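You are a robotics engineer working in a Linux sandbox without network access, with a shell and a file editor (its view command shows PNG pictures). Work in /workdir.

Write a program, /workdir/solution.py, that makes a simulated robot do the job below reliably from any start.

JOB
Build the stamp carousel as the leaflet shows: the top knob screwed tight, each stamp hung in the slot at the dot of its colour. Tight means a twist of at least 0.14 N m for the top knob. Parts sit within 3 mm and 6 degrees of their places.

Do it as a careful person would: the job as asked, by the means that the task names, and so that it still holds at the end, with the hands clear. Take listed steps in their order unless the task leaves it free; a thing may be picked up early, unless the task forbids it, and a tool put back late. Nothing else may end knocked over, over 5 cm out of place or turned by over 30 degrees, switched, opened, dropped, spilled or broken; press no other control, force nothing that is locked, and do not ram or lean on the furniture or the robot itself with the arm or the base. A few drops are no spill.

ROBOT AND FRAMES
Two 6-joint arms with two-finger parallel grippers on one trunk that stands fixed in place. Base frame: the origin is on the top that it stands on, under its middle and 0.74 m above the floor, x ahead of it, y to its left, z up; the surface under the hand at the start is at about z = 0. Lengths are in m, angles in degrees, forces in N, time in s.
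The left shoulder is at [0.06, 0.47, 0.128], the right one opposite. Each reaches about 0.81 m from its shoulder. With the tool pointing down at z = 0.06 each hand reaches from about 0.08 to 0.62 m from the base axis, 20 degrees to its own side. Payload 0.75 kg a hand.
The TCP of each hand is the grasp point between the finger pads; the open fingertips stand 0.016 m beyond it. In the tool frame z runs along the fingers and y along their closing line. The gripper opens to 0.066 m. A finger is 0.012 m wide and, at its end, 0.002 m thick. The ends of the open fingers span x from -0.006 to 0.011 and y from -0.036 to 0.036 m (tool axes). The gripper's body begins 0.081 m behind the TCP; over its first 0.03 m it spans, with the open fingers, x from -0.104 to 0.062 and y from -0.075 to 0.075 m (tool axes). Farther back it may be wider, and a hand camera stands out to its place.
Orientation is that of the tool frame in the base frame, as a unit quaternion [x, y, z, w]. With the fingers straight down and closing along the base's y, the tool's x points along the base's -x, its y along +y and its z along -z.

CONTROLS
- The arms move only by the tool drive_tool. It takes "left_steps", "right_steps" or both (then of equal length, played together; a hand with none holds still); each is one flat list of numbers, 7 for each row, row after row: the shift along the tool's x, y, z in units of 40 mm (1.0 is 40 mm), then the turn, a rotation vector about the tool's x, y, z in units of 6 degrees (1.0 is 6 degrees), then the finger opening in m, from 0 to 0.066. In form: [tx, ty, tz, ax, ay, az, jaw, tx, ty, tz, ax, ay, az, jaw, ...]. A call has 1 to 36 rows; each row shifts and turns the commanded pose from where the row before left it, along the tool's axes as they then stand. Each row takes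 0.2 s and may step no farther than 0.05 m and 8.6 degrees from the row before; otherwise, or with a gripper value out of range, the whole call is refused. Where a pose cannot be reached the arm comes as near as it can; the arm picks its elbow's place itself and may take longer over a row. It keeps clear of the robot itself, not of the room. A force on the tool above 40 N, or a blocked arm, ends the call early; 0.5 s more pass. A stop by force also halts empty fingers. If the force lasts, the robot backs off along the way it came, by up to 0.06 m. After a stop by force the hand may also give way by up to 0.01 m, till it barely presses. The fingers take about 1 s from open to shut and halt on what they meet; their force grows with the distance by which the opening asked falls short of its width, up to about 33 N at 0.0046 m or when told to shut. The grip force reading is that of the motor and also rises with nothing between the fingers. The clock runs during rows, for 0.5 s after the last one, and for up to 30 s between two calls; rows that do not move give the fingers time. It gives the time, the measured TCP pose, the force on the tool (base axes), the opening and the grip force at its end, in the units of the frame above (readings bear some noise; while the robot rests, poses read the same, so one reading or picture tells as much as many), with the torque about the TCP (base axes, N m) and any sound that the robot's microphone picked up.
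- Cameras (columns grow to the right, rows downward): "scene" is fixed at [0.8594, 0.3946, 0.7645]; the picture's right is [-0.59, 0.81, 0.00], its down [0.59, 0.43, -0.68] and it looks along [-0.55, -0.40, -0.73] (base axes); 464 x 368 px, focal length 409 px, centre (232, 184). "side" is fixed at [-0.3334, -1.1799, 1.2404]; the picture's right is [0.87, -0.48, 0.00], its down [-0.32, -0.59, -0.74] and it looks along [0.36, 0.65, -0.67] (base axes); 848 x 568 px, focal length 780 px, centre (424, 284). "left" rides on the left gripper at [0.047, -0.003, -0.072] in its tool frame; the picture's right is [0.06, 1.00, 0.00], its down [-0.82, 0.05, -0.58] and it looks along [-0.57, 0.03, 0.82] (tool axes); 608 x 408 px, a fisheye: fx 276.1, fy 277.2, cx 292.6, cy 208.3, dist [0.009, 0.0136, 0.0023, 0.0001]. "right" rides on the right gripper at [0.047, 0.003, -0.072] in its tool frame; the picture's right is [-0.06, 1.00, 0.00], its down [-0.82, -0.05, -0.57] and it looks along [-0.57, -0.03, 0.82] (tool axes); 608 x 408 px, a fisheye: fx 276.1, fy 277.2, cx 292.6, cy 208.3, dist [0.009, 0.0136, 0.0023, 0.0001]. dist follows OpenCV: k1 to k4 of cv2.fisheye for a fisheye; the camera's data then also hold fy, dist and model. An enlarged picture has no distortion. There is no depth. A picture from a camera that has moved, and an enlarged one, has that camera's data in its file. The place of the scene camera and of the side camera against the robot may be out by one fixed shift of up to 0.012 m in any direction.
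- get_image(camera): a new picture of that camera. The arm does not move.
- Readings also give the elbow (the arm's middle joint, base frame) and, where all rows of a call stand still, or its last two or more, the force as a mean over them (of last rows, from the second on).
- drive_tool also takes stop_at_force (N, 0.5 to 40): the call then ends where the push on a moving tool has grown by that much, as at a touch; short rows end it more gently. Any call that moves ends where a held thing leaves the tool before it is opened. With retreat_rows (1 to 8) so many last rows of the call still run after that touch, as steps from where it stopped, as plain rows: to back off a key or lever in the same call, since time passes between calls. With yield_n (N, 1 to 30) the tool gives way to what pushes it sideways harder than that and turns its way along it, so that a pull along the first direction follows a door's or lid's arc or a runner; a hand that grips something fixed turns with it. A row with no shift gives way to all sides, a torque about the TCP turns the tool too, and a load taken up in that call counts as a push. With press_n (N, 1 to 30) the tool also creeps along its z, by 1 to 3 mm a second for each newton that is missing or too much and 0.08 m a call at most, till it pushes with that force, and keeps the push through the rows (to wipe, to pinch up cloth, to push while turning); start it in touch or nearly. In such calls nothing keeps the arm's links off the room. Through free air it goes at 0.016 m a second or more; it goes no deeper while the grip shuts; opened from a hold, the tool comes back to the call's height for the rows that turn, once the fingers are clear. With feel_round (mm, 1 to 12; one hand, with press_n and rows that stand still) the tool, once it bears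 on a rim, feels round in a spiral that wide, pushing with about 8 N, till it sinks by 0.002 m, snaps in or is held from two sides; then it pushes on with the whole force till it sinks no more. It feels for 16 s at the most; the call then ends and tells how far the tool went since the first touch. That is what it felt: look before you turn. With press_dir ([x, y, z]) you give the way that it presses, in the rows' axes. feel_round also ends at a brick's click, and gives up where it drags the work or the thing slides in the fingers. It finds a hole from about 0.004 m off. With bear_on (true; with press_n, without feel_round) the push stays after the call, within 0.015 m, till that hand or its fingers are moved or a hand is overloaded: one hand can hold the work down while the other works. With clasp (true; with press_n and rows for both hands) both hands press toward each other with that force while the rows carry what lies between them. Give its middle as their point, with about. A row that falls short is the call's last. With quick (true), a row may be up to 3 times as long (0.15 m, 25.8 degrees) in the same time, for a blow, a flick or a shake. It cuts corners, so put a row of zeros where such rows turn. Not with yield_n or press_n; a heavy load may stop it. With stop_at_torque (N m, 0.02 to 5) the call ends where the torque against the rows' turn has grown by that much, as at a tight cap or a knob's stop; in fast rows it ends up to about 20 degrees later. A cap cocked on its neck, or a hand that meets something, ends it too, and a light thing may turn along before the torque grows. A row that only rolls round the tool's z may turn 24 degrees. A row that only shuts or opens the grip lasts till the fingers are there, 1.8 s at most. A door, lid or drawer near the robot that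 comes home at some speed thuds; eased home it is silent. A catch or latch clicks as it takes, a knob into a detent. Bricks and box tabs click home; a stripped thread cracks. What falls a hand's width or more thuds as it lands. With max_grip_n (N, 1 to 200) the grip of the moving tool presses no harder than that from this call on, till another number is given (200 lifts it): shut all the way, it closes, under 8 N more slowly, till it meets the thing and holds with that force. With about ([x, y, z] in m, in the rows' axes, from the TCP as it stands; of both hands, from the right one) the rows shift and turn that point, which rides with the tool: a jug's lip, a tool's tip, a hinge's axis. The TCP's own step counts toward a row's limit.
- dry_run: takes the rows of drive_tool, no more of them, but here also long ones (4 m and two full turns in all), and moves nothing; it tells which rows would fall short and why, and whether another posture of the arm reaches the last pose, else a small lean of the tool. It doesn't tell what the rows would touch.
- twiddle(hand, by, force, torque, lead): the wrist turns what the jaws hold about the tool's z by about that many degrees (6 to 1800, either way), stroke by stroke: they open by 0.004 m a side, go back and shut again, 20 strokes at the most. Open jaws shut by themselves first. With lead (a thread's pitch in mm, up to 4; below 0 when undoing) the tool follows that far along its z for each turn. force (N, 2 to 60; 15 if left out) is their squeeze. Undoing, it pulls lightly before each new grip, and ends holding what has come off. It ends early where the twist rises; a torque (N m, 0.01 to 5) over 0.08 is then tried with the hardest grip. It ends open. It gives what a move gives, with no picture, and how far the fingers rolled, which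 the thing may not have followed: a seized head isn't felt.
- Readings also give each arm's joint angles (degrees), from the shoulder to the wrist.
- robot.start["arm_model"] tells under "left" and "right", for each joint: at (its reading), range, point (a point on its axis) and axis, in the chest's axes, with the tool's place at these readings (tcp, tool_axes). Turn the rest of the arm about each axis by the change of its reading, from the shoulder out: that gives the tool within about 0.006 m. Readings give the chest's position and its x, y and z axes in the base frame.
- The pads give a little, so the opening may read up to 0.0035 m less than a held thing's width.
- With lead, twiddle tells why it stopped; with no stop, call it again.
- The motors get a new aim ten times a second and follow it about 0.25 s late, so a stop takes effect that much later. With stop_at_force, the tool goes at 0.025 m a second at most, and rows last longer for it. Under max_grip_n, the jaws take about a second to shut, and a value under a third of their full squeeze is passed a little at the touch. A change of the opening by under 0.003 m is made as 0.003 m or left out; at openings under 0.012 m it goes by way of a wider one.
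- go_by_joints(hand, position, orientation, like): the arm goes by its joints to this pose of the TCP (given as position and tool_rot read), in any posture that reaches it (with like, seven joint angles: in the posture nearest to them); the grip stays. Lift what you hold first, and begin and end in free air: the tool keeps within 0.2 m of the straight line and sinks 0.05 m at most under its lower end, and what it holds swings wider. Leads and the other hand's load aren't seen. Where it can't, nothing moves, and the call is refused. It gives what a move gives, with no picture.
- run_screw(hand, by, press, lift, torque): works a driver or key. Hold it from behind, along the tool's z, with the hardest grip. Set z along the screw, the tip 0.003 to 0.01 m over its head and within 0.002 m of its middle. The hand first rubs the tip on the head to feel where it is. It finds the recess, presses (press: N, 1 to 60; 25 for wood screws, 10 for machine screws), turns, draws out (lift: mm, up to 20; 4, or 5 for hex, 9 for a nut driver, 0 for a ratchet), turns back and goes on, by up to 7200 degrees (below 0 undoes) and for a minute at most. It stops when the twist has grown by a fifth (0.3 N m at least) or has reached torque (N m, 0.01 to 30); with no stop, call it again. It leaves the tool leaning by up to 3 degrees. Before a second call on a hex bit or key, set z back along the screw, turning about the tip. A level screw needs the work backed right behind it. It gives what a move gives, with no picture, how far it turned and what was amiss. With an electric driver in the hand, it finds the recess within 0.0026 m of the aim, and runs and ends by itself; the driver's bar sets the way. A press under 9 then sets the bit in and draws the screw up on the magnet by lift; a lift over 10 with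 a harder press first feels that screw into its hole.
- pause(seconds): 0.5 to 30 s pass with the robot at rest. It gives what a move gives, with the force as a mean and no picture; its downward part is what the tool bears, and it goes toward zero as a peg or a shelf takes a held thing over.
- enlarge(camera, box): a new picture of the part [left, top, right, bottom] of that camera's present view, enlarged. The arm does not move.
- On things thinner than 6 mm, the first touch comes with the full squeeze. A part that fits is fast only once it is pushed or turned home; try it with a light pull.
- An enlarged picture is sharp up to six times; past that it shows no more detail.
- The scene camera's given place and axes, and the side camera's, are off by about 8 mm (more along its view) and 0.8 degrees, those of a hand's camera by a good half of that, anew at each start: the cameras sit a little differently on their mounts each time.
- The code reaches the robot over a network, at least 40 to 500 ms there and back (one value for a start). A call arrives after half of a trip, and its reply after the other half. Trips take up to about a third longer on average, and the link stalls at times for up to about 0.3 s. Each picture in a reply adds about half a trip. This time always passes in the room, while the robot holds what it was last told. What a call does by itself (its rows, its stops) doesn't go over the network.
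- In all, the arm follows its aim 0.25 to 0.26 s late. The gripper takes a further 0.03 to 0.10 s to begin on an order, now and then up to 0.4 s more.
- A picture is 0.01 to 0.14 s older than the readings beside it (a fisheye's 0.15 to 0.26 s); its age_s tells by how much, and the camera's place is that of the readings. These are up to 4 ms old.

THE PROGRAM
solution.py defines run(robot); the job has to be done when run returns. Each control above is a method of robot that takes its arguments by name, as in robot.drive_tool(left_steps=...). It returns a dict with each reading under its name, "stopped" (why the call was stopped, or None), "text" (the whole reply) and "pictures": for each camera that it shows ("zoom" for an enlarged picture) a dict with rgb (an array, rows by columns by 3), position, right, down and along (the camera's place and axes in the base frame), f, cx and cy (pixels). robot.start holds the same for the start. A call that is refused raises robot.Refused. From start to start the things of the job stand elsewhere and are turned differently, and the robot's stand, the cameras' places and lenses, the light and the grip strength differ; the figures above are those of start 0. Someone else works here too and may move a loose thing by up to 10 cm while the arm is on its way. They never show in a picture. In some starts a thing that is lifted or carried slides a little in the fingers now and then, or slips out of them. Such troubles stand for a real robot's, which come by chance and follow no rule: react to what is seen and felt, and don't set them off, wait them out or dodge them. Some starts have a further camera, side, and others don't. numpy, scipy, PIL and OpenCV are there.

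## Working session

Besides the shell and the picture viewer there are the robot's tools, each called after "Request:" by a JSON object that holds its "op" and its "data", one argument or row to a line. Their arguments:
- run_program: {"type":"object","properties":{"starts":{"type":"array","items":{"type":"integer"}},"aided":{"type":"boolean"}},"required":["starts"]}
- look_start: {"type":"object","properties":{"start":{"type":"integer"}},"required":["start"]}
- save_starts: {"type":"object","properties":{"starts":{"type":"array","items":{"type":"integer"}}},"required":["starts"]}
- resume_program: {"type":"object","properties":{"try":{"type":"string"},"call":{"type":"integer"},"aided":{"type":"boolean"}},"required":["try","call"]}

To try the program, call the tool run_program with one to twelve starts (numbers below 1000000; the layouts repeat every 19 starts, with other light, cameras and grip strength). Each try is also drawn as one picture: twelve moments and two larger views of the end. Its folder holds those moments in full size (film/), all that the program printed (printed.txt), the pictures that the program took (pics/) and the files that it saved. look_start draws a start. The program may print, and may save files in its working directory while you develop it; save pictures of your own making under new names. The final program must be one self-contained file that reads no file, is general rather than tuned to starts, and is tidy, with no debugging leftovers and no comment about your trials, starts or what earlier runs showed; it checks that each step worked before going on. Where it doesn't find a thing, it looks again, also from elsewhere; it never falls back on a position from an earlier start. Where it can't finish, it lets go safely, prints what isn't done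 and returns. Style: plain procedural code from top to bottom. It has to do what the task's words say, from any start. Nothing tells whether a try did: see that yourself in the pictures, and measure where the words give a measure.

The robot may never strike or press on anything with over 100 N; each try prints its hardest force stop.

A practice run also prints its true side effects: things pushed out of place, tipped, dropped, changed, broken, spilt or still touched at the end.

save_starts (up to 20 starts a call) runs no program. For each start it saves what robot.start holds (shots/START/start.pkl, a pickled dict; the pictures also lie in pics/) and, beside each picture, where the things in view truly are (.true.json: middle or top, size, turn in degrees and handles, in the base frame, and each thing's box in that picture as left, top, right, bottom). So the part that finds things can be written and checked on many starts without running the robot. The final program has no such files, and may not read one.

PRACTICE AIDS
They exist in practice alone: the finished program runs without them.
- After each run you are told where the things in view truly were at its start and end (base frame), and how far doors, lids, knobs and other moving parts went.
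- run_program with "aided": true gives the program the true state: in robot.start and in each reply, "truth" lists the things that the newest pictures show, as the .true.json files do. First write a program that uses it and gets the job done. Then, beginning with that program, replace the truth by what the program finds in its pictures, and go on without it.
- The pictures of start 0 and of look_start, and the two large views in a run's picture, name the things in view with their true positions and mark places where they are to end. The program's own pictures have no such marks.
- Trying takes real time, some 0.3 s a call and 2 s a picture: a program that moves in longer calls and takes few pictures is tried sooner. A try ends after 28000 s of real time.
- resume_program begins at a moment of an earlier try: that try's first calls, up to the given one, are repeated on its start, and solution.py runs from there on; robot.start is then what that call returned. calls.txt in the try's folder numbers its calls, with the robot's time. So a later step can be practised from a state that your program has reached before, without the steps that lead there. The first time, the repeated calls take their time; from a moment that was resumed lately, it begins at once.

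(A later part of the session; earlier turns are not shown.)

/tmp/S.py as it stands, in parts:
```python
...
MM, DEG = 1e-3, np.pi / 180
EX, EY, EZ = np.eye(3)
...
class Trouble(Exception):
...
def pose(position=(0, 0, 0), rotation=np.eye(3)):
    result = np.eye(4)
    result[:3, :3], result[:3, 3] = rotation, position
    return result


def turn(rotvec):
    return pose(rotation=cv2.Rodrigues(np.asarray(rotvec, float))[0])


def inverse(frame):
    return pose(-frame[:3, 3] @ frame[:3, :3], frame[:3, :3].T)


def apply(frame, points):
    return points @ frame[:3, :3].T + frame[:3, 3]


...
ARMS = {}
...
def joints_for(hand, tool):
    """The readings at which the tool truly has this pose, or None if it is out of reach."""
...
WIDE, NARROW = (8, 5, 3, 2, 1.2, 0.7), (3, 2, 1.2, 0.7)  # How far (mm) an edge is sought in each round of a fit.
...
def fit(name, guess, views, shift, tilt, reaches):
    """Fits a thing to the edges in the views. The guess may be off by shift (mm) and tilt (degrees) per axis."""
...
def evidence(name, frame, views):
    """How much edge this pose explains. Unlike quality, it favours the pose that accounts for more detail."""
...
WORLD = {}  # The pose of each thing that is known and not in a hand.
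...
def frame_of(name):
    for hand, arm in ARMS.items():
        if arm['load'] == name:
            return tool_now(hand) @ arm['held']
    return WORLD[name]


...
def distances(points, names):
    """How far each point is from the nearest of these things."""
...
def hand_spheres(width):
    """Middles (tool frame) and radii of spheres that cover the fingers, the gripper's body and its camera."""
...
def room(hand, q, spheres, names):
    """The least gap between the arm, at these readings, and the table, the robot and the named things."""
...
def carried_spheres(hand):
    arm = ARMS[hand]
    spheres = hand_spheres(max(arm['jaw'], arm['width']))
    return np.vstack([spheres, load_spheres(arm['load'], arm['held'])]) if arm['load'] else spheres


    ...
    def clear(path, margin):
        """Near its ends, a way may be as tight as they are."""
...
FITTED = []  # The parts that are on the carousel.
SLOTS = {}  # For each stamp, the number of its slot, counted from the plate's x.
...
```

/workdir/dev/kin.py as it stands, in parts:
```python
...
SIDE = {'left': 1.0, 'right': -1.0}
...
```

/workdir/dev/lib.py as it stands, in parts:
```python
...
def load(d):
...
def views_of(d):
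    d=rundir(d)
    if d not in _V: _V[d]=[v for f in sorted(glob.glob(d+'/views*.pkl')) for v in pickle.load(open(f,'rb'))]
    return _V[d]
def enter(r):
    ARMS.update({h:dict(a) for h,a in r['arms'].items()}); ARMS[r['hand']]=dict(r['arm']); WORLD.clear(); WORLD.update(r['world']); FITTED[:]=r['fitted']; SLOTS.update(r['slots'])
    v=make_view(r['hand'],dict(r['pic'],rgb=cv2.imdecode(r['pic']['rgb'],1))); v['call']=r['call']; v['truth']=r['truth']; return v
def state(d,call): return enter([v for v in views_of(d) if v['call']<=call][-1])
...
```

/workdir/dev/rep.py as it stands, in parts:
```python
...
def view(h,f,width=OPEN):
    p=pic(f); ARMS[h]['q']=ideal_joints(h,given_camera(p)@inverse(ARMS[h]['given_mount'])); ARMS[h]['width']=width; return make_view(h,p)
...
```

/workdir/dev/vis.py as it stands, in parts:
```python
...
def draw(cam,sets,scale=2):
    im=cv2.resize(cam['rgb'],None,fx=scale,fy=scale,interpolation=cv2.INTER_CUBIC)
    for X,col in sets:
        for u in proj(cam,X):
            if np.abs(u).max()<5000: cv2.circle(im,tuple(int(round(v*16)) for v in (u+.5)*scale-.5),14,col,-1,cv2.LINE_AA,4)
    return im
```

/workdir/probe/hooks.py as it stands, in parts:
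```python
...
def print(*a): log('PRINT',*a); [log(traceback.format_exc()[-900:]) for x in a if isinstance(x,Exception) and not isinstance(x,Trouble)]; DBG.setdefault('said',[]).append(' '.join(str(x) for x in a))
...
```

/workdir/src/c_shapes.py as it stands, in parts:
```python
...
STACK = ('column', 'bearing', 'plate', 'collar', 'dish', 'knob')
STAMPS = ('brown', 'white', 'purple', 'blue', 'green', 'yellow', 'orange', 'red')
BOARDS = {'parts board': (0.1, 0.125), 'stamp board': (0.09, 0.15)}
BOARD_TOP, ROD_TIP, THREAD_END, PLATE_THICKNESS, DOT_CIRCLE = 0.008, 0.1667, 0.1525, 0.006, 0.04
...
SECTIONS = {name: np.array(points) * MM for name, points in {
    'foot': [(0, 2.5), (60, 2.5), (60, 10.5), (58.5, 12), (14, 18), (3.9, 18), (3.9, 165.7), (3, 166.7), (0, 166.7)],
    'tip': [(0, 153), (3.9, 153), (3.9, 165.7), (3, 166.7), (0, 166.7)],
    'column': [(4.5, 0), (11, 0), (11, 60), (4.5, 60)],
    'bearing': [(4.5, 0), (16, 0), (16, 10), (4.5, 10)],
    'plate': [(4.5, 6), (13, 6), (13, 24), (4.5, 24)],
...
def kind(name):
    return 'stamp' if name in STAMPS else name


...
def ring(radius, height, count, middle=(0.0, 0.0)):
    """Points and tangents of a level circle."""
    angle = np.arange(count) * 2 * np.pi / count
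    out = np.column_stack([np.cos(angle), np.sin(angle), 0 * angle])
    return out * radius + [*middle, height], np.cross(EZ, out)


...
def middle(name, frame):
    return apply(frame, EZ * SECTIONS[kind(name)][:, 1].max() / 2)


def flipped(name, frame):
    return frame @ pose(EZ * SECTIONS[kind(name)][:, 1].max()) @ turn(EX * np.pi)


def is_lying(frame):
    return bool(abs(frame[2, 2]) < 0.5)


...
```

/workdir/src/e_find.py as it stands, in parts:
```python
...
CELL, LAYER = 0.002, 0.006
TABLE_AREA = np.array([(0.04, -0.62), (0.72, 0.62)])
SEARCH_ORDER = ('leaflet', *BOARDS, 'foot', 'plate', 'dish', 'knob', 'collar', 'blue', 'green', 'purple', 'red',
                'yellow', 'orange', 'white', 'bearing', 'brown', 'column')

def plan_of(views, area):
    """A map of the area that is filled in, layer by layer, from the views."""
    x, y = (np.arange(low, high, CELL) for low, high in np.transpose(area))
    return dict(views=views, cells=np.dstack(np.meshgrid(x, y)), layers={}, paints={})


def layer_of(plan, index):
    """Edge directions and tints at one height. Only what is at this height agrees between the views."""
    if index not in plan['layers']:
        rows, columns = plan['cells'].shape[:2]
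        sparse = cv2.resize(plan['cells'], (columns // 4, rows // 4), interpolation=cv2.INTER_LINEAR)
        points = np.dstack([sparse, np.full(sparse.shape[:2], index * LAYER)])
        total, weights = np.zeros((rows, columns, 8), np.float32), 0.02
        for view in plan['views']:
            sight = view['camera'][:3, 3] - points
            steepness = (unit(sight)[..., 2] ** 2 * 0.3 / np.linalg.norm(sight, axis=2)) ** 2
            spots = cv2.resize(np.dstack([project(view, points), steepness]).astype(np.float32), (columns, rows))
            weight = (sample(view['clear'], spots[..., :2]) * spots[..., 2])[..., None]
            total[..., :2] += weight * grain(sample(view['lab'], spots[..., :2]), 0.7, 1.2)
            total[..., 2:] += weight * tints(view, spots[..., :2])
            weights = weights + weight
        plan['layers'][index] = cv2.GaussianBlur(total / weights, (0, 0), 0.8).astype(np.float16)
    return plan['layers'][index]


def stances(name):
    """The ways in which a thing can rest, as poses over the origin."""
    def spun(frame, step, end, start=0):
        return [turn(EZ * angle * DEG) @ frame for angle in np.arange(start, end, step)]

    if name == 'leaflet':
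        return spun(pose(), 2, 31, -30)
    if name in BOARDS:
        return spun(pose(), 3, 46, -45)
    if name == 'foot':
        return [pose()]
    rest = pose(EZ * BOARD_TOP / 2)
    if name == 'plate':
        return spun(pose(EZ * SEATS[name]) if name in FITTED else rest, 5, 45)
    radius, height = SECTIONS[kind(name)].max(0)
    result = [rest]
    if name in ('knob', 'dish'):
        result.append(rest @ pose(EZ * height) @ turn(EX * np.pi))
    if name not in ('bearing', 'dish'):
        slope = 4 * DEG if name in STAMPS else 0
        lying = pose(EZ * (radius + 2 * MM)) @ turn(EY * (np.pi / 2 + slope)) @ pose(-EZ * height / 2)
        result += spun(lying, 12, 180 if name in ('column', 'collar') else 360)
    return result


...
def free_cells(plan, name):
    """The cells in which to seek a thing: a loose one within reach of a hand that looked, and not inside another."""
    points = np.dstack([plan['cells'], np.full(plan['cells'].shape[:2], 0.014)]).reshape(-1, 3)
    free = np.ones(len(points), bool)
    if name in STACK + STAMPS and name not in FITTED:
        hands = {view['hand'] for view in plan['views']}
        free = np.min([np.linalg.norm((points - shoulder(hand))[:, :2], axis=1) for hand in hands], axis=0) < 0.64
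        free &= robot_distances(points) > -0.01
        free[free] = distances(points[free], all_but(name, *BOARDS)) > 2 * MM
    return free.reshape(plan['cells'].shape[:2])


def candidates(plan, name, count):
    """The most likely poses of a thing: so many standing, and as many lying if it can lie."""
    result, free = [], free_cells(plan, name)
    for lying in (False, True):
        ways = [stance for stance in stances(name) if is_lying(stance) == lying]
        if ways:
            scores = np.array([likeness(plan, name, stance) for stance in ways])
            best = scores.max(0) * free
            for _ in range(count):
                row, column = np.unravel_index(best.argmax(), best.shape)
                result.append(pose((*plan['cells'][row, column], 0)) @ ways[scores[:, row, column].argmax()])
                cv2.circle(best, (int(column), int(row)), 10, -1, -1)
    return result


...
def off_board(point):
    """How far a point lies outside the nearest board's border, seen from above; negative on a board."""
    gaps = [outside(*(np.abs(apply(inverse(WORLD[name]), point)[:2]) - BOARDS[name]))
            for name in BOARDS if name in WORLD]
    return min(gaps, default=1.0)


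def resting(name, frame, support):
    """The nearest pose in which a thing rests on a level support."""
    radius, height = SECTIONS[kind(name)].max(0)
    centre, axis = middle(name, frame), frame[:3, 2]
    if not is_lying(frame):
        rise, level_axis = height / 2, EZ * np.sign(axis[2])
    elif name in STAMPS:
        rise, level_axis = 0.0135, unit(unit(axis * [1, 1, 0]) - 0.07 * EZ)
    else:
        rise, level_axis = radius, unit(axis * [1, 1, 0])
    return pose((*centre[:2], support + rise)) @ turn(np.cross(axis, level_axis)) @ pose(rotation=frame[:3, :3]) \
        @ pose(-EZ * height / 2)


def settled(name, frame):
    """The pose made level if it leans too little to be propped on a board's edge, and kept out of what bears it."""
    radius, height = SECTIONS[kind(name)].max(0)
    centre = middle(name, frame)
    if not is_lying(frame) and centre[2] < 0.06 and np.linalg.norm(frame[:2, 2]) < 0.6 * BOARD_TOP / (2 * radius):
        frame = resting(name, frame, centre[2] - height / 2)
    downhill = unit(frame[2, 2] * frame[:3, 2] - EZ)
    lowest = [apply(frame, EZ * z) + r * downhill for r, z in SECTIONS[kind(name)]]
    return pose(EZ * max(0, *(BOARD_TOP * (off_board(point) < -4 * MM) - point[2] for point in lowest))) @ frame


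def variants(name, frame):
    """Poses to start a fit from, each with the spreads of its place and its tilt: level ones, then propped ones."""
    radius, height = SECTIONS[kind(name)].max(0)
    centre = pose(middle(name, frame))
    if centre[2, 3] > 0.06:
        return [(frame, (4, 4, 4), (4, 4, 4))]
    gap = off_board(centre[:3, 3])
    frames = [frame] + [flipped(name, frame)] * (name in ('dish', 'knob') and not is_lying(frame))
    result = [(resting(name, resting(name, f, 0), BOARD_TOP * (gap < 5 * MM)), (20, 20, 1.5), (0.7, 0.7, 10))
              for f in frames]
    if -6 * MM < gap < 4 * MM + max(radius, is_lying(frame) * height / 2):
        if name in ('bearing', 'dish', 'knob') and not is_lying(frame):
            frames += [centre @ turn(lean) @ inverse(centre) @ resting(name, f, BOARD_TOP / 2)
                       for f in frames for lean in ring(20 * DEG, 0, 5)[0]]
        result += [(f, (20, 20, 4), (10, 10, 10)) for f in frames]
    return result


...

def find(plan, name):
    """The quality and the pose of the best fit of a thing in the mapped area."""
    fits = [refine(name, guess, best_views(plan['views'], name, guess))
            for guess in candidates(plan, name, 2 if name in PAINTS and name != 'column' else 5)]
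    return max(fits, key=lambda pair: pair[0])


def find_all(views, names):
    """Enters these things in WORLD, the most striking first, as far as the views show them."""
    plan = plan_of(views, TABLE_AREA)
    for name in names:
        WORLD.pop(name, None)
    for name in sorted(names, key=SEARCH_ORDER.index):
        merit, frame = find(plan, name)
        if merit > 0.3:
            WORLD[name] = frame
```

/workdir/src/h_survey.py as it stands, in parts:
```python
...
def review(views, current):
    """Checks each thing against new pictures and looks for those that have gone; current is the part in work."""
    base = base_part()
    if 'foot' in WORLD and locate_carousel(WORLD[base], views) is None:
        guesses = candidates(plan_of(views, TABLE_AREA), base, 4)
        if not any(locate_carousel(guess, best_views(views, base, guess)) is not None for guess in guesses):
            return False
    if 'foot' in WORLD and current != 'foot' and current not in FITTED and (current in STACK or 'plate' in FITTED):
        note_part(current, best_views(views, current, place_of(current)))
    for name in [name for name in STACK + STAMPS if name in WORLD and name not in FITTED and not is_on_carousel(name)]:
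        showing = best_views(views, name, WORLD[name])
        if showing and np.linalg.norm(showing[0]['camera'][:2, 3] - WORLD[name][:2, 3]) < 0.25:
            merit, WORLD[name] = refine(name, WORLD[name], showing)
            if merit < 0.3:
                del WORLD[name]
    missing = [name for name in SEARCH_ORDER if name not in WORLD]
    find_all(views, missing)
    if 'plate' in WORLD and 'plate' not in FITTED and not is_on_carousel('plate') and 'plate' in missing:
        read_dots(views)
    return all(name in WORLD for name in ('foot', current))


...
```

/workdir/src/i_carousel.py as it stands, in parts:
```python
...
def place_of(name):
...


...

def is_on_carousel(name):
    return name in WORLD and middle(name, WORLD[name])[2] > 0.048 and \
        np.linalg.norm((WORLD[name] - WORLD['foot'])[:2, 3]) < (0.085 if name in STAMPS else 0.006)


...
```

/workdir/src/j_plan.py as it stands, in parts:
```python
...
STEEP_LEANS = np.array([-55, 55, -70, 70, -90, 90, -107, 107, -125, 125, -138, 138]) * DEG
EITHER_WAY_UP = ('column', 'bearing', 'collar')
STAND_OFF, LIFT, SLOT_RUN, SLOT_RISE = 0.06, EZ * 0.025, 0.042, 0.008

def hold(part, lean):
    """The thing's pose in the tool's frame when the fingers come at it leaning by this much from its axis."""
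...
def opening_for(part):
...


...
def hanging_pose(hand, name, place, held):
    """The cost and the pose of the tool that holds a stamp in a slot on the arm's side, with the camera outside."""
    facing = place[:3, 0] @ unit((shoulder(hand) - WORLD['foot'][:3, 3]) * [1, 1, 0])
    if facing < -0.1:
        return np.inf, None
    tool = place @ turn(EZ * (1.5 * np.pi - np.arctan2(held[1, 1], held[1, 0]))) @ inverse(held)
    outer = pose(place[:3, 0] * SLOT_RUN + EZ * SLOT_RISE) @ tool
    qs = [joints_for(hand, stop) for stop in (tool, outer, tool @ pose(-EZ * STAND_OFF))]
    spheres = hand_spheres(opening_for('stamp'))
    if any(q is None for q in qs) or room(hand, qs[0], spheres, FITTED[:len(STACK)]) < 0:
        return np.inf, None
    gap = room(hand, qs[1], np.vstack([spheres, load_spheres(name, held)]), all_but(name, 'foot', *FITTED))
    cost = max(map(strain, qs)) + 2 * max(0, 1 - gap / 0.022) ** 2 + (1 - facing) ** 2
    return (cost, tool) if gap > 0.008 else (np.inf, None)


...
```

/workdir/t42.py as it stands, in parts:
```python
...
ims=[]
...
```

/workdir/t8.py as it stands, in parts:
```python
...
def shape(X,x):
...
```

Request:
{"op": "run_program", "data": {
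  "starts": [228,229,230,234],
  "aided": true
}}

```text
start 228: the program ran to its end; ended at 1102 s after 602 calls; force stops 0; side effects: none; picture: runs/041_start228/film.png
truly, at the start (base frame, m): carousel foot middle [0.365, -0.04, 0.083], turned -90.0 degrees; chrome column middle [0.417, 0.337, 0.038], turned -154.0 degrees; brass bearing middle [0.461, 0.354, 0.005], turned -52.0 degrees; slotted plate middle [0.325, 0.228, 0.02], turned -94.0 degrees; teal collar middle [0.266, 0.345, 0.018], turned -94.0 degrees; clip dish middle [0.389, -0.438, 0.018], turned -134.0 degrees; round stamp middle [0.4, -0.25, 0.04], turned -90.0 degrees; round stamp middle [0.3, -0.336, 0.04], turned 42.0 degrees; round stamp middle [0.4, -0.366, 0.04], turned -90.0 degrees; round stamp middle [0.32, -0.192, 0.04], turned -90.0 degrees; round stamp middle [0.223, -0.407, 0.013], turned -67.0 degrees; round stamp middle [0.493, -0.308, 0.013], turned 87.0 degrees; round stamp middle [0.32, -0.25, 0.04], turned -90.0 degrees; round stamp middle [0.4, -0.192, 0.04], turned -90.0 degrees; top knob middle [0.32, -0.438, 0.019], turned 0.0 degrees; stamp board middle [0.355, -0.32, 0.004], turned -90.0 degrees
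truly, at the end (base frame, m): carousel foot middle [0.24, -0.041, 0.083], turned -93.0 degrees; chrome column middle [0.241, -0.041, 0.05], turned 155.0 degrees; brass bearing middle [0.241, -0.041, 0.085], turned -78.0 degrees; slotted plate middle [0.241, -0.041, 0.102], turned -137.0 degrees; teal collar middle [0.241, -0.041, 0.124], turned -160.0 degrees; clip dish middle [0.241, -0.042, 0.144], turned -131.0 degrees; round stamp middle [0.196, -0.082, 0.083], turned -75.0 degrees; round stamp middle [0.24, -0.102, 0.083], turned 104.0 degrees; round stamp middle [0.283, -0.086, 0.083], turned 29.0 degrees; round stamp middle [0.303, -0.043, 0.083], turned 42.0 degrees; round stamp middle [0.288, 0.001, 0.083], turned -23.0 degrees; round stamp middle [0.242, 0.021, 0.083], turned 88.0 degrees; round stamp middle [0.198, 0.006, 0.083], turned -180.0 degrees; round stamp middle [0.18, -0.038, 0.083], turned -137.0 degrees; top knob middle [0.24, -0.041, 0.166], turned 65.0 degrees; stamp board middle [0.355, -0.32, 0.004], turned -90.0 degrees
The carousel is built.

start 229: the program ran to its end; ended at 1330 s after 769 calls; force stops 0; side effects: none; picture: runs/041_start229/film.png
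truly, at the start (base frame, m): carousel foot middle [0.265, 0.01, 0.083], turned -90.0 degrees; chrome column middle [0.286, 0.317, 0.038], turned -89.0 degrees; brass bearing middle [0.226, 0.316, 0.013], turned -89.0 degrees; slotted plate middle [0.233, 0.203, 0.02], turned -89.0 degrees; teal collar middle [0.166, 0.315, 0.018], turned -89.0 degrees; clip dish middle [0.329, -0.39, 0.018], turned -93.0 degrees; round stamp middle [0.3, -0.2, 0.04], turned -90.0 degrees; round stamp middle [0.22, -0.258, 0.04], turned -90.0 degrees; round stamp middle [0.393, -0.317, 0.013], turned 93.0 degrees; round stamp middle [0.22, -0.142, 0.04], turned -90.0 degrees; round stamp middle [0.212, -0.326, 0.04], turned 88.0 degrees; round stamp middle [0.34, -0.256, 0.04], turned 107.0 degrees; round stamp middle [0.22, -0.2, 0.04], turned -90.0 degrees; round stamp middle [0.3, -0.142, 0.04], turned -90.0 degrees; top knob middle [0.264, -0.386, 0.019], turned -165.0 degrees; leaflet middle [0.474, -0.052, 0.133], turned -91.0 degrees
truly, at the end (base frame, m): carousel foot middle [0.223, -0.016, 0.083], turned -92.0 degrees; chrome column middle [0.223, -0.017, 0.05], turned -127.0 degrees; brass bearing middle [0.222, -0.017, 0.085], turned -78.0 degrees; slotted plate middle [0.222, -0.017, 0.102], turned 93.0 degrees; teal collar middle [0.222, -0.017, 0.124], turned -8.0 degrees; clip dish middle [0.222, -0.017, 0.144], turned 157.0 degrees; round stamp middle [0.219, 0.044, 0.083], turned -111.0 degrees; round stamp middle [0.177, 0.025, 0.083], turned -40.0 degrees; round stamp middle [0.16, -0.02, 0.083], turned -48.0 degrees; round stamp middle [0.182, -0.062, 0.083], turned 30.0 degrees; round stamp middle [0.224, -0.08, 0.083], turned 139.0 degrees; round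 stamp middle [0.268, -0.06, 0.083], turned 156.0 degrees; round stamp middle [0.285, -0.015, 0.083], turned 48.0 degrees; round stamp middle [0.264, 0.027, 0.083], turned 82.0 degrees; top knob middle [0.223, -0.016, 0.166], turned -126.0 degrees; stamp board middle [0.255, -0.27, 0.004], turned -90.0 degrees
Trying again: there is no free way for the right hand | Trying again: there is no free way for the right hand | The carousel is built.

start 230: the program ran to its end; ended at 1301 s after 679 calls; force stops 0; side effects: none; picture: runs/041_start230/film.png
truly, at the start (base frame, m): carousel foot middle [0.365, 0.01, 0.083], turned -90.0 degrees; chrome column middle [0.452, 0.353, 0.01], turned 99.0 degrees; brass bearing middle [0.374, 0.396, 0.011], turned -66.0 degrees; slotted plate middle [0.343, 0.228, 0.02], turned -82.0 degrees; teal collar middle [0.261, 0.33, 0.018], turned -82.0 degrees; clip dish middle [0.448, -0.399, 0.018], turned -139.0 degrees; round stamp middle [0.4, -0.2, 0.04], turned -90.0 degrees; round stamp middle [0.32, -0.258, 0.04], turned -90.0 degrees; round stamp middle [0.428, -0.316, 0.04], turned 124.0 degrees; round stamp middle [0.32, -0.142, 0.04], turned -90.0 degrees; round stamp middle [0.32, -0.316, 0.04], turned -90.0 degrees; round stamp middle [0.438, -0.25, 0.04], turned 134.0 degrees; round stamp middle [0.32, -0.2, 0.04], turned -90.0 degrees; round stamp middle [0.4, -0.142, 0.04], turned -90.0 degrees; top knob middle [0.325, -0.372, 0.019], turned 60.0 degrees; carousel parts board middle [0.332, 0.259, 0.004], turned -82.0 degrees
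truly, at the end (base frame, m): carousel foot middle [0.233, -0.037, 0.083], turned -95.0 degrees; chrome column middle [0.233, -0.036, 0.05], turned 39.0 degrees; brass bearing middle [0.233, -0.037, 0.085], turned 150.0 degrees; slotted plate middle [0.233, -0.037, 0.102], turned -134.0 degrees; teal collar middle [0.233, -0.037, 0.124], turned -139.0 degrees; clip dish middle [0.233, -0.037, 0.144], turned -105.0 degrees; round stamp middle [0.191, -0.082, 0.083], turned -87.0 degrees; round stamp middle [0.235, -0.097, 0.083], turned -33.0 degrees; round stamp middle [0.278, -0.078, 0.083], turned -118.0 degrees; round stamp middle [0.296, -0.036, 0.083], turned 44.0 degrees; round stamp middle [0.274, 0.008, 0.083], turned 108.0 degrees; round stamp middle [0.23, 0.024, 0.083], turned 14.0 degrees; round stamp middle [0.188, 0.008, 0.083], turned 176.0 degrees; round stamp middle [0.171, -0.037, 0.083], turned -134.0 degrees; top knob middle [0.233, -0.037, 0.166], turned 60.0 degrees; stamp board middle [0.355, -0.27, 0.004], turned -90.0 degrees
The carousel is built.

start 234: the program ran to its end; ended at 533 s after 215 calls; force stops 0; side effects: none; picture: runs/041_start234/film.png
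truly, at the start (base frame, m): carousel foot middle [0.315, -0.04, 0.083], turned -90.0 degrees; chrome column middle [0.339, 0.304, 0.038], turned -56.0 degrees; brass bearing middle [0.401, 0.278, 0.01], turned 79.0 degrees; slotted plate middle [0.289, 0.156, 0.02], turned -94.0 degrees; teal collar middle [0.192, 0.347, 0.009], turned 12.0 degrees; clip dish middle [0.407, -0.349, 0.016], turned -179.0 degrees; round stamp middle [0.35, -0.25, 0.04], turned -90.0 degrees; round stamp middle [0.219, -0.296, 0.04], turned -150.0 degrees; round stamp middle [0.312, -0.394, 0.04], turned -23.0 degrees; round stamp middle [0.27, -0.192, 0.04], turned -90.0 degrees; round stamp middle [0.252, -0.37, 0.04], turned 96.0 degrees; round stamp middle [0.442, -0.305, 0.013], turned -115.0 degrees; round stamp middle [0.27, -0.25, 0.04], turned -90.0 degrees; round stamp middle [0.35, -0.192, 0.04], turned -90.0 degrees; top knob middle [0.444, -0.452, 0.011], turned -127.0 degrees; stamp board middle [0.305, -0.32, 0.004], turned -90.0 degrees
truly, at the end (base frame, m): carousel foot middle [0.243, -0.049, 0.083], turned -91.0 degrees; chrome column middle [0.243, -0.049, 0.05], turned -69.0 degrees; brass bearing middle [0.47, 0.273, 0.015], turned -3.0 degrees; slotted plate middle [0.289, 0.156, 0.02], turned -94.0 degrees; teal collar middle [0.192, 0.347, 0.009], turned 12.0 degrees; clip dish middle [0.407, -0.349, 0.016], turned -179.0 degrees; round stamp middle [0.35, -0.25, 0.04], turned -90.0 degrees; round stamp middle [0.219, -0.296, 0.04], turned -150.0 degrees; round stamp middle [0.312, -0.394, 0.04], turned -23.0 degrees; round stamp middle [0.27, -0.192, 0.04], turned -90.0 degrees; round stamp middle [0.252, -0.37, 0.04], turned 96.0 degrees; round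 stamp middle [0.442, -0.305, 0.013], turned -115.0 degrees; round stamp middle [0.27, -0.25, 0.04], turned -90.0 degrees; round stamp middle [0.35, -0.192, 0.04], turned -90.0 degrees; top knob middle [0.444, -0.452, 0.011], turned -127.0 degrees; stamp board middle [0.305, -0.32, 0.004], turned -90.0 degrees
Trying again: stopped in row 7 (left hand): the held thing left the tool; the commanded pose is now the measured one | Trying again: the bearing is not where it was | Trying again: the bearing cannot be found | Trying again: the bearing cannot be found | Trying again: the bearing is not where it was | Not fitted: bearing, plate, collar, dish, knob, brown, white, purple, blue, green, yellow, orange, red
```

```bash
cd /workdir && sed -n '/===== bearing/,$p' runs/041_start234/log.txt | cut -c1-170; ls runs/041_start229/*.pkl; grep -B6 -A1 NOROUTE runs/041_start229/log.txt | cut -c1-150; cat > t82.py <<'E'
from dev.lib import *
rs=[r for r in views_of('041_start234') if r['call']>80 and r['pic'].get('model')!='fisheye']
print([r['call'] for r in rs])
ims=[]
for r in rs[:6]:
    v=enter(r); ims.append(cv2.resize(draw(v,[('bearing',frame_of('bearing'))]),(300,300)))
cv2.imwrite('/tmp/a.png',np.hstack(ims)[...,::-1])
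E
python t82.py
```

```text
87 ===== bearing t=208 cpu=100 wall=411
87  carry bearing ('left', 'bearing') lean -15 from [398 283 11] [0.37 0.02 0.93] rest None
88 go_by_joints t=211 [] [1 -4 -1] w38.1 g0
90   refine bearing q 0.95 [0.1 -0.4 -0.3] [2.3 -1.4 -0.9]
91   slide l [406 281 47] short [-0.8 1.7 -1.2][0.1 0.5 0.0] [2 -1 3] w48.1 g0
92   refine bearing q 0.96 [-0.5 0.1 0.0] [-0.1 0.0 0.0]
93   slide l [404 282 31] short [-0.0 1.5 -0.3][0.3 0.3 0.1] [2 -1 4] w48.1 g0
94   slide l [403 282 23] short [-1.1 -0.9 0.4][-0.2 0.1 0.1] [-0 -1 4] w48.1 g0
95   jaw 0 [2 -2 4] w28.5 g33
96   slide l [404 283 47] short [2.4 -1.2 2.0][-0.4 -0.3 -0.3] [0 0 -6] w28.5 g33
97   load bearing [-0.6 0.1 -0.3][-0.2 -0.1 0.2] True sup 0.95
98 STOPPED drive_tool stopped in row 7 (left hand): the held thing left the tool; the commanded pose is now the measured one
98 PRINT Trying again: stopped in row 7 (left hand): the held thing left the tool; the commanded pose is now the measured one
99   jaw 48 [1 -1 1] w48.3 g0
100   slide l [401 286 206] short [0.1 0.1 -6.6][0.5 1.1 -0.2] [2 0 -4] w48.3 g0
115   carousel [-0.1 0.5 -0.3] tilt[0.1 -0.1] yaw -0.0 sup 0.98
115   noted bearing False None sup 0.00
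115   review True missing []
115  carry bearing ('left', 'bearing') lean -15 from [469 276 5] [-0.00 0.00 1.00] rest None
116 go_by_joints t=277 [] [-1 -0 2] w66.0 g0
118   refine bearing q 0.07 [0.9 -0.1 -0.0] [0.0 -0.0 0.0]
118   refine bearing q 0.04 [0.8 -7.7 -4.0] [-0.0 0.0 0.0]
118   refine bearing q 0.11 [1.1 -2.8 -4.0] [-0.0 0.0 0.0]
118 PRINT Trying again: the bearing is not where it was
151   carousel [-0.1 0.4 0.5] tilt[0.0 0.0] yaw 0.0 sup 0.97
151   noted bearing False None sup -0.03
151   review False missing ['bearing']
151 PRINT Trying again: the bearing cannot be found
183   carousel [-0.2 0.3 0.2] tilt[0.0 -0.0] yaw 0.0 sup 0.97
183   noted bearing False None sup -0.24
183   review False missing ['bearing']
183 PRINT Trying again: the bearing cannot be found
211   carousel [0.2 -0.1 0.3] tilt[-0.1 0.1] yaw 0.0 sup 0.84
211   noted bearing False None sup -0.09
211   review True missing []
211  carry bearing ('left', 'bearing') lean -15 from [469 278 5] [-0.00 -0.00 1.00] rest None
212 go_by_joints t=521 [] [-1 0 -0] w66.0 g0
214   refine bearing q 0.08 [-0.2 0.8 0.0] [-0.0 0.0 -0.0]
214   refine bearing q 0.11 [4.6 0.2 -3.8] [-0.0 0.0 0.0]
214   refine bearing q 0.10 [0.3 -0.6 -3.9] [-0.0 0.0 0.0]
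214 PRINT Trying again: the bearing is not where it was
215 PRINT Not fitted: bearing, plate, collar, dish, knob, brown, white, purple, blue, green, yellow, orange, red
215 ===== end t=533 cpu=128 wall=719
runs/041_start229/fail399.pkl
runs/041_start229/fail431.pkl
runs/041_start229/states.pkl
runs/041_start229/views0.pkl
runs/041_start229/views1.pkl
runs/041_start229/views2.pkl
395   slide r [223 -193 81] short [-0.6 -0.4 -1.1][-0.1 0.2 -0.0] [1 0 4] w40.5 g0
396   slide r [222 -194 73] short [-0.1 -0.5 -0.3][-0.2 -0.1 -0.0] [-0 0 3] w40.5 g0
397   jaw 0 [-2 -3 2] w22.4 g21
398   slide r [222 -194 96] short [1.1 0.9 -0.5][0.2 -0.3 -0.2] [1 1 -5] w22.4 g20
399   load white [-0.6 -0.3 -2.0][0.3 -0.6 0.3] True sup 0.95
399  turn white white @-160 +35
399 NOROUTE [127 -49 123]
399 PRINT Trying again: there is no free way for the right hand
--
427   slide r [313 -502 73] short [-0.7 0.1 1.2][-0.1 -0.2 0.0] [1 0 4] w40.0 g0
428   slide r [311 -502 66] short [-0.9 -0.1 1.5][0.0 0.2 -0.0] [2 -0 4] w40.0 g0
429   jaw 0 [-3 0 1] w22.4 g20
430   slide r [312 -502 89] short [0.9 -1.1 -0.3][0.0 -0.1 -0.0] [0 1 -6] w22.4 g20
431   load white [-0.4 -0.3 -0.5][0.3 -0.5 0.3] True sup 0.94
431  turn white white @-160 +35
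431 NOROUTE [129 -47 123]
431 PRINT Trying again: there is no free way for the right hand
[81, 83, 87, 90, 92, 97, 118, 214]
```

View /tmp/a.png

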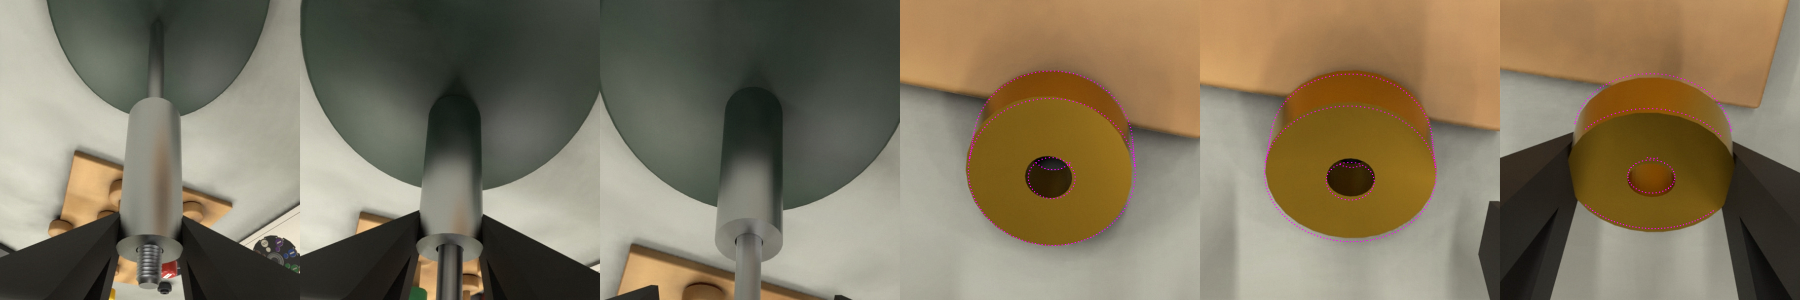

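```bash
cd /workdir && python t42.py 041_start234 118:- 214:- && python - <<'E'
from dev.lib import *
v=state('041_start234',118); print([t for t in v['truth'] if 'bearing' in t['name']])
for n in (399,431):
    a,w,f,s,hand,goal=pickle.load(open(f'runs/041_start229/fail{n}.pkl','rb')); ARMS.update(a); WORLD.clear(); WORLD.update(w); FITTED[:]=f; SLOTS.update(s)
    sp=carried_spheres(hand)
    for dz in (0,.02,.04,.08,.12):
        q=joints_for(hand,pose(EZ*dz)@goal); print(dz,None if q is None else (q/DEG,{n:round(room(hand,q,sp,[n] if n else [])/MM,1) for n in ['','plate','dish','knob']}))
E
```

```text
118 left None []
214 left None []
[{'name': 'brass bearing', 'centre': [0.47, 0.273, 0.015], 'size': [0.03, 0.029, 0.01], 'yaw': -3.0, 'tilt': 90, 'foot_top_z': [0.0, 0.029]}]
0 (array([75.63, 20.93, 83.26, 12.  , 82.83, 50.82]), {'': np.float64(9.6), 'plate': np.float64(9.6), 'dish': np.float64(9.6), 'knob': np.float64(-0.3)})
0.02 (array([75.63, 20.08, 80.66, 11.96, 86.19, 51.6 ]), {'': np.float64(9.6), 'plate': np.float64(8.8), 'dish': np.float64(9.6), 'knob': np.float64(9.6)})
0.04 (array([75.63, 19.46, 77.74, 11.95, 89.64, 52.4 ]), {'': np.float64(9.6), 'plate': np.float64(9.4), 'dish': np.float64(9.6), 'knob': np.float64(9.6)})
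0.08 (array([75.63, 18.97, 70.82, 12.11, 96.86, 54.08]), {'': np.float64(9.6), 'plate': np.float64(9.6), 'dish': np.float64(9.6), 'knob': np.float64(9.6)})
0.12 (array([ 75.63,  19.67,  62.1 ,  12.53, 104.67,  55.99]), {'': np.float64(9.6), 'plate': np.float64(9.6), 'dish': np.float64(9.6), 'knob': np.float64(9.6)})
0 (array([75.59, 21.06, 83.12, 11.8 , 82.42, 50.72]), {'': np.float64(10.6), 'plate': np.float64(10.6), 'dish': np.float64(10.6), 'knob': np.float64(-0.0)})
0.02 (array([75.59, 20.22, 80.51, 11.75, 85.79, 51.49]), {'': np.float64(10.6), 'plate': np.float64(8.7), 'dish': np.float64(10.6), 'knob': np.float64(10.6)})
0.04 (array([75.59, 19.6 , 77.59, 11.74, 89.24, 52.28]), {'': np.float64(10.6), 'plate': np.float64(9.2), 'dish': np.float64(10.6), 'knob': np.float64(10.6)})
0.08 (array([75.59, 19.11, 70.68, 11.88, 96.46, 53.93]), {'': np.float64(10.6), 'plate': np.float64(10.6), 'dish': np.float64(10.6), 'knob': np.float64(10.6)})
0.12 (array([ 75.59,  19.81,  61.95,  12.28, 104.28,  55.8 ]), {'': np.float64(10.6), 'plate': np.float64(10.6), 'dish': np.float64(10.6), 'knob': np.float64(10.6)})
```

View /tmp/a.png

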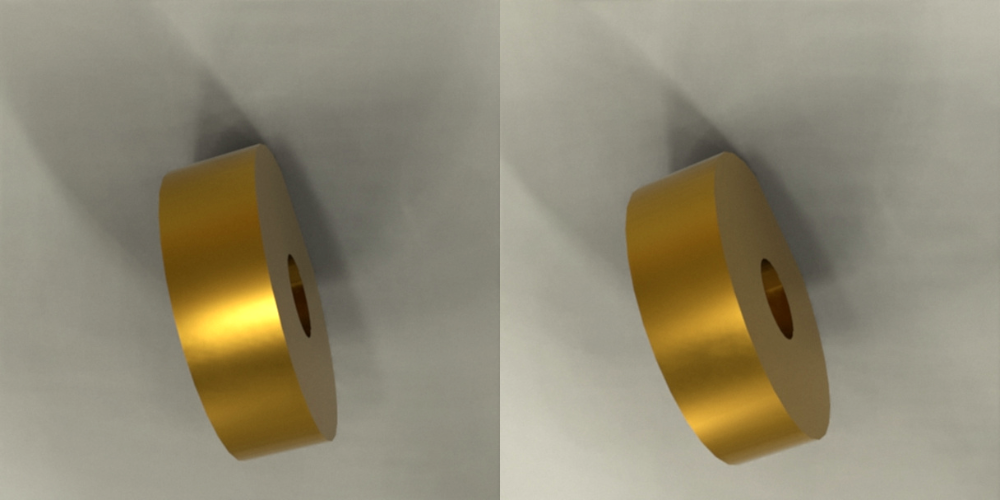

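```bash
cd /workdir && cat > e.py <<'E'
from dev.ed import *
# rim stances
sub('e_find.py','''    if name not in ('bearing', 'dish'):
        slope = 4 * DEG if name in STAMPS else 0
        lying = pose(EZ * (radius + 2 * MM)) @ turn(EY * (np.pi / 2 + slope)) @ pose(-EZ * height / 2)
        result += spun(lying, 12, 180 if name in ('column', 'collar') else 360)
    return result
''','''    slope = 4 * DEG if name in STAMPS else 0
    lying = pose(EZ * (radius + 2 * MM)) @ turn(EY * (np.pi / 2 + slope)) @ pose(-EZ * height / 2)
    return result + spun(lying, 12, 180 if name in EITHER_WAY_UP else 360)
''')
sub('j_plan.py',"EITHER_WAY_UP = ('column', 'bearing', 'collar')\n",'')
sub('c_shapes.py',"BOARDS = {","EITHER_WAY_UP = ('column', 'bearing', 'collar')\nBOARDS = {")
# things on the foot or the plate
sub('e_find.py','''SEARCH_ORDER = (''','''PERCHES = {'foot': (0.06, 0.014), 'plate': (0.078, PLATE_THICKNESS)}  # Radius and top of what a part can land on.
SEARCH_ORDER = (''')
sub('e_find.py','''def plan_of(views, area):
    """A map of the area that is filled in, layer by layer, from the views."""''','''def plan_of(views, area, floor=0.0):
    """A map of the area, for things that rest at about the floor's height. It is filled in layer by layer."""''')
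sub('e_find.py','''cells=np.dstack(np.meshgrid(x, y)), layers''','''floor=floor, cells=np.dstack(np.meshgrid(x, y)), layers''')
sub('e_find.py','''np.full(sparse.shape[:2], index * LAYER)''','''np.full(sparse.shape[:2], plan['floor'] + index * LAYER)''')
sub('e_find.py','''np.full(plan['cells'].shape[:2], 0.014)''','''np.full(plan['cells'].shape[:2], plan['floor'] + 0.014)''')
sub('e_find.py','''                result.append(pose((*plan['cells'][row, column], 0)) @ ways[scores[:, row, column].argmax()])
''','''                spot = pose((*plan['cells'][row, column], plan['floor']))
                result.append(spot @ ways[scores[:, row, column].argmax()])
''')
sub('e_find.py','''def resting(name, frame, support):''','''def perches_under(name, frame):
    """Which of the foot and the plate a small thing lies over."""
    offsets = {perch: middle(name, frame) - WORLD[perch][:3, 3] for perch in PERCHES if perch in WORLD}
    return [perch for perch, (x, y, z) in offsets.items()
            if name not in PERCHES and z > 0 and np.hypot(x, y) < PERCHES[perch][0]]


def resting(name, frame, support):''')
sub('e_find.py','''    lowest = [apply(frame, EZ * z) + r * downhill for r, z in SECTIONS[kind(name)]]
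    return pose(EZ * max(0, *(BOARD_TOP * (off_board(point) < -4 * MM) - point[2] for point in lowest))) @ frame
''','''    lowest = np.array([apply(frame, EZ * z) + r * downhill for r, z in SECTIONS[kind(name)]])
    depths = [BOARD_TOP * (off_board(point) < -4 * MM) - point[2] for point in lowest]
    return pose(EZ * max(0, *depths, *-distances(lowest, perches_under(name, frame)))) @ frame
''')
sub('e_find.py','''    if centre[2, 3] > 0.06:
        return [(frame, (4, 4, 4), (4, 4, 4))]
    gap = off_board(centre[:3, 3])
    frames = [frame] + [flipped(name, frame)] * (name in ('dish', 'knob') and not is_lying(frame))
''','''    if is_mounted(name, frame):
        return [(frame, (4, 4, 4), (4, 4, 4))]
    frames = [frame] + [flipped(name, frame)] * (name in ('dish', 'knob') and not is_lying(frame))
    if centre[2, 3] > 0.06 or perches_under(name, frame):
        return [(f, (10, 10, 3), (6, 6, 10)) for f in frames]
    gap = off_board(centre[:3, 3])
''')
sub('i_carousel.py','''def is_on_carousel(name):
    return name in WORLD and middle(name, WORLD[name])[2] > 0.048 and \\
        np.linalg.norm((WORLD[name] - WORLD['foot'])[:2, 3]) < (0.085 if name in STAMPS else 0.006)
''','''def is_mounted(name, frame):
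    """Whether a part in this pose sits on the rod or hangs in a slot."""
    return 'foot' in WORLD and middle(name, frame)[2] > 0.048 and not is_lying(frame) and \\
        np.linalg.norm((frame - WORLD['foot'])[:2, 3]) < (0.085 if name in STAMPS else 0.006)


def is_on_carousel(name):
    return name in WORLD and is_mounted(name, WORLD[name])
''')
sub('e_find.py','''def find(plan, name):''','''def tumbled(name, guess, views):
    """The best fit of a thing that lies about where the guess does, but may lean any way."""
    centre = pose(EZ * SECTIONS[kind(name)][:, 1].max() / 2)
    leans = np.vstack([ring(tilt, 0, 1 + int(10 * np.sin(tilt)))[0] for tilt in np.linspace(0, np.pi, 9)])
    frames = [fit(name, guess @ centre @ turn(lean) @ inverse(centre), views, 10, 15, (12, *WIDE)) for lean in leans]
    return max(frames, key=lambda frame: evidence(name, frame, views))


def find(plan, name):''')
sub('e_find.py','''def find_all(views, names):
    """Enters these things in WORLD, the most striking first, as far as the views show them."""''','''def find_all(views, names, needed=None):
    """Enters these things in WORLD as far as the views show them. For the needed one, a faint likeness will do."""''')
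sub('e_find.py','''        merit, frame = find(plan, name)
        if merit > 0.3:
            WORLD[name] = frame
''','''        fits = [find(plan, name)]
        if fits[0][0] < 0.45 and name in STACK + STAMPS and name != 'plate':
            fits += [find(plan_of(views, WORLD[perch][:2, 3] + [[-0.112], [0.112]],
                                  WORLD[perch][2, 3] + top - BOARD_TOP / 2), name)
                     for perch, (_, top) in PERCHES.items() if perch in WORLD]
        merit, frame = max(fits, key=lambda pair: pair[0])
        if merit > (0.15 if name == needed else 0.3):
            WORLD[name] = frame
''')
sub('h_survey.py','''    find_all(views, missing)
''','''    find_all(views, missing, current if len({view['hand'] for view in views}) == len(SIDE) else None)
''')
# knob in the way of the body
sub('j_plan.py','''    qs = [joints_for(hand, stop) for stop in (tool, outer, tool @ pose(-EZ * STAND_OFF))]
    spheres = hand_spheres(opening_for('stamp'))
    if any(q is None for q in qs) or room(hand, qs[0], spheres, FITTED[:len(STACK)]) < 0:
        return np.inf, None
''','''    qs = [joints_for(hand, stop) for stop in (tool, outer, tool @ pose(-EZ * STAND_OFF))]
    spheres = hand_spheres(opening_for('stamp'))
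    if any(q is None for q in qs) or room(hand, qs[0], spheres, FITTED[:len(STACK)]) < 0:
        return np.inf, None
    passed = np.vstack([apply(outer, spheres[:, :3]) - place[:3, 0] * SLOT_RUN * f for f in (0, 0.4)])
    if (distances(passed, ['knob']) - np.tile(spheres[:, 3], 2)).min() < (2 if ARMS[hand]['load'] else 5) * MM:
        return np.inf, None
''')
E
python e.py; grep -h " carry [bwpgyor][rhulre]" runs/03[78]*/log.txt runs/041*/log.txt | grep "rest None" | grep stamp | awk '{print $7}' | sort | uniq -c; grep -h "  refine" runs/03[78]*/log.txt runs/041*/log.txt | awk '{n[$3]++; if($5<0.6) a[$3]++; if($5<0.45) b[$3]++} END{for(k in n) print k,n[k],a[k]+0,b[k]+0}'; cat > t83.py <<'E'
import sys; sys.argv=sys.argv[:1]
from kin import *
a,w,f,s,hand,goal=pickle.load(open(f'runs/041_start229/fail399.pkl','rb')); ARMS.update(a); WORLD.clear(); WORLD.update(w); FITTED[:]=f; SLOTS.update(s)
place=place_of('white'); sp=hand_spheres(.04)
for lean in (-42,-28,-15,-8,0,8,15,28,42):
    held=hold('stamp',lean*DEG); tool = place @ turn(EZ * (1.5 * np.pi - np.arctan2(held[1, 1], held[1, 0]))) @ inverse(held)
    print(lean,round((distances(apply(tool,sp[:,:3]),['knob','dish'])-sp[:,3]).min()/MM,1),[round(float((distances(apply(tool,sp[:,:3])+place[:3,0]*o*MM+EZ*.008,['knob'])-sp[:,3]).min()/MM),1) for o in range(0,43,6)])
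E
python t83.py
```

```text
      1 -15
      1 -28
      1 -42
    160 0
      9 15
orange 48 2 0
column 86 19 18
dish 46 0 0
purple 52 0 0
brown 40 0 0
red 42 0 0
yellow 62 6 4
white 54 1 1
plate 64 0 0
foot 42 0 0
bearing 65 14 12
knob 57 4 0
green 40 0 0
blue 52 1 0
collar 56 6 6
-42 38.4 [56.7, 61.8, 67.1, 72.5, 78.0, 83.4, 88.8, 94.2]
-28 35.0 [50.1, 55.5, 61.0, 66.6, 71.0, 73.5, 76.4, 79.6]
-15 29.7 [42.9, 46.4, 48.0, 49.2, 50.9, 52.7, 53.9, 55.5]
-8 26.3 [37.6, 38.2, 39.5, 40.1, 40.7, 41.9, 42.7, 43.2]
0 20.7 [29.9, 29.9, 29.9, 29.9, 29.9, 29.9, 29.9, 29.9]
8 12.5 [20.4, 20.3, 18.6, 17.9, 17.9, 16.2, 15.4, 15.3]
15 6.3 [13.1, 11.3, 10.6, 8.8, 6.6, 5.9, 4.8, 2.0]
28 -1.5 [3.0, -0.7, -2.1, -2.1, -6.9, -10.7, -10.7, -10.7]
42 -8.4 [-0.4, -4.7, -9.9, -12.6, -12.6, -12.6, -11.3, -11.3]
```

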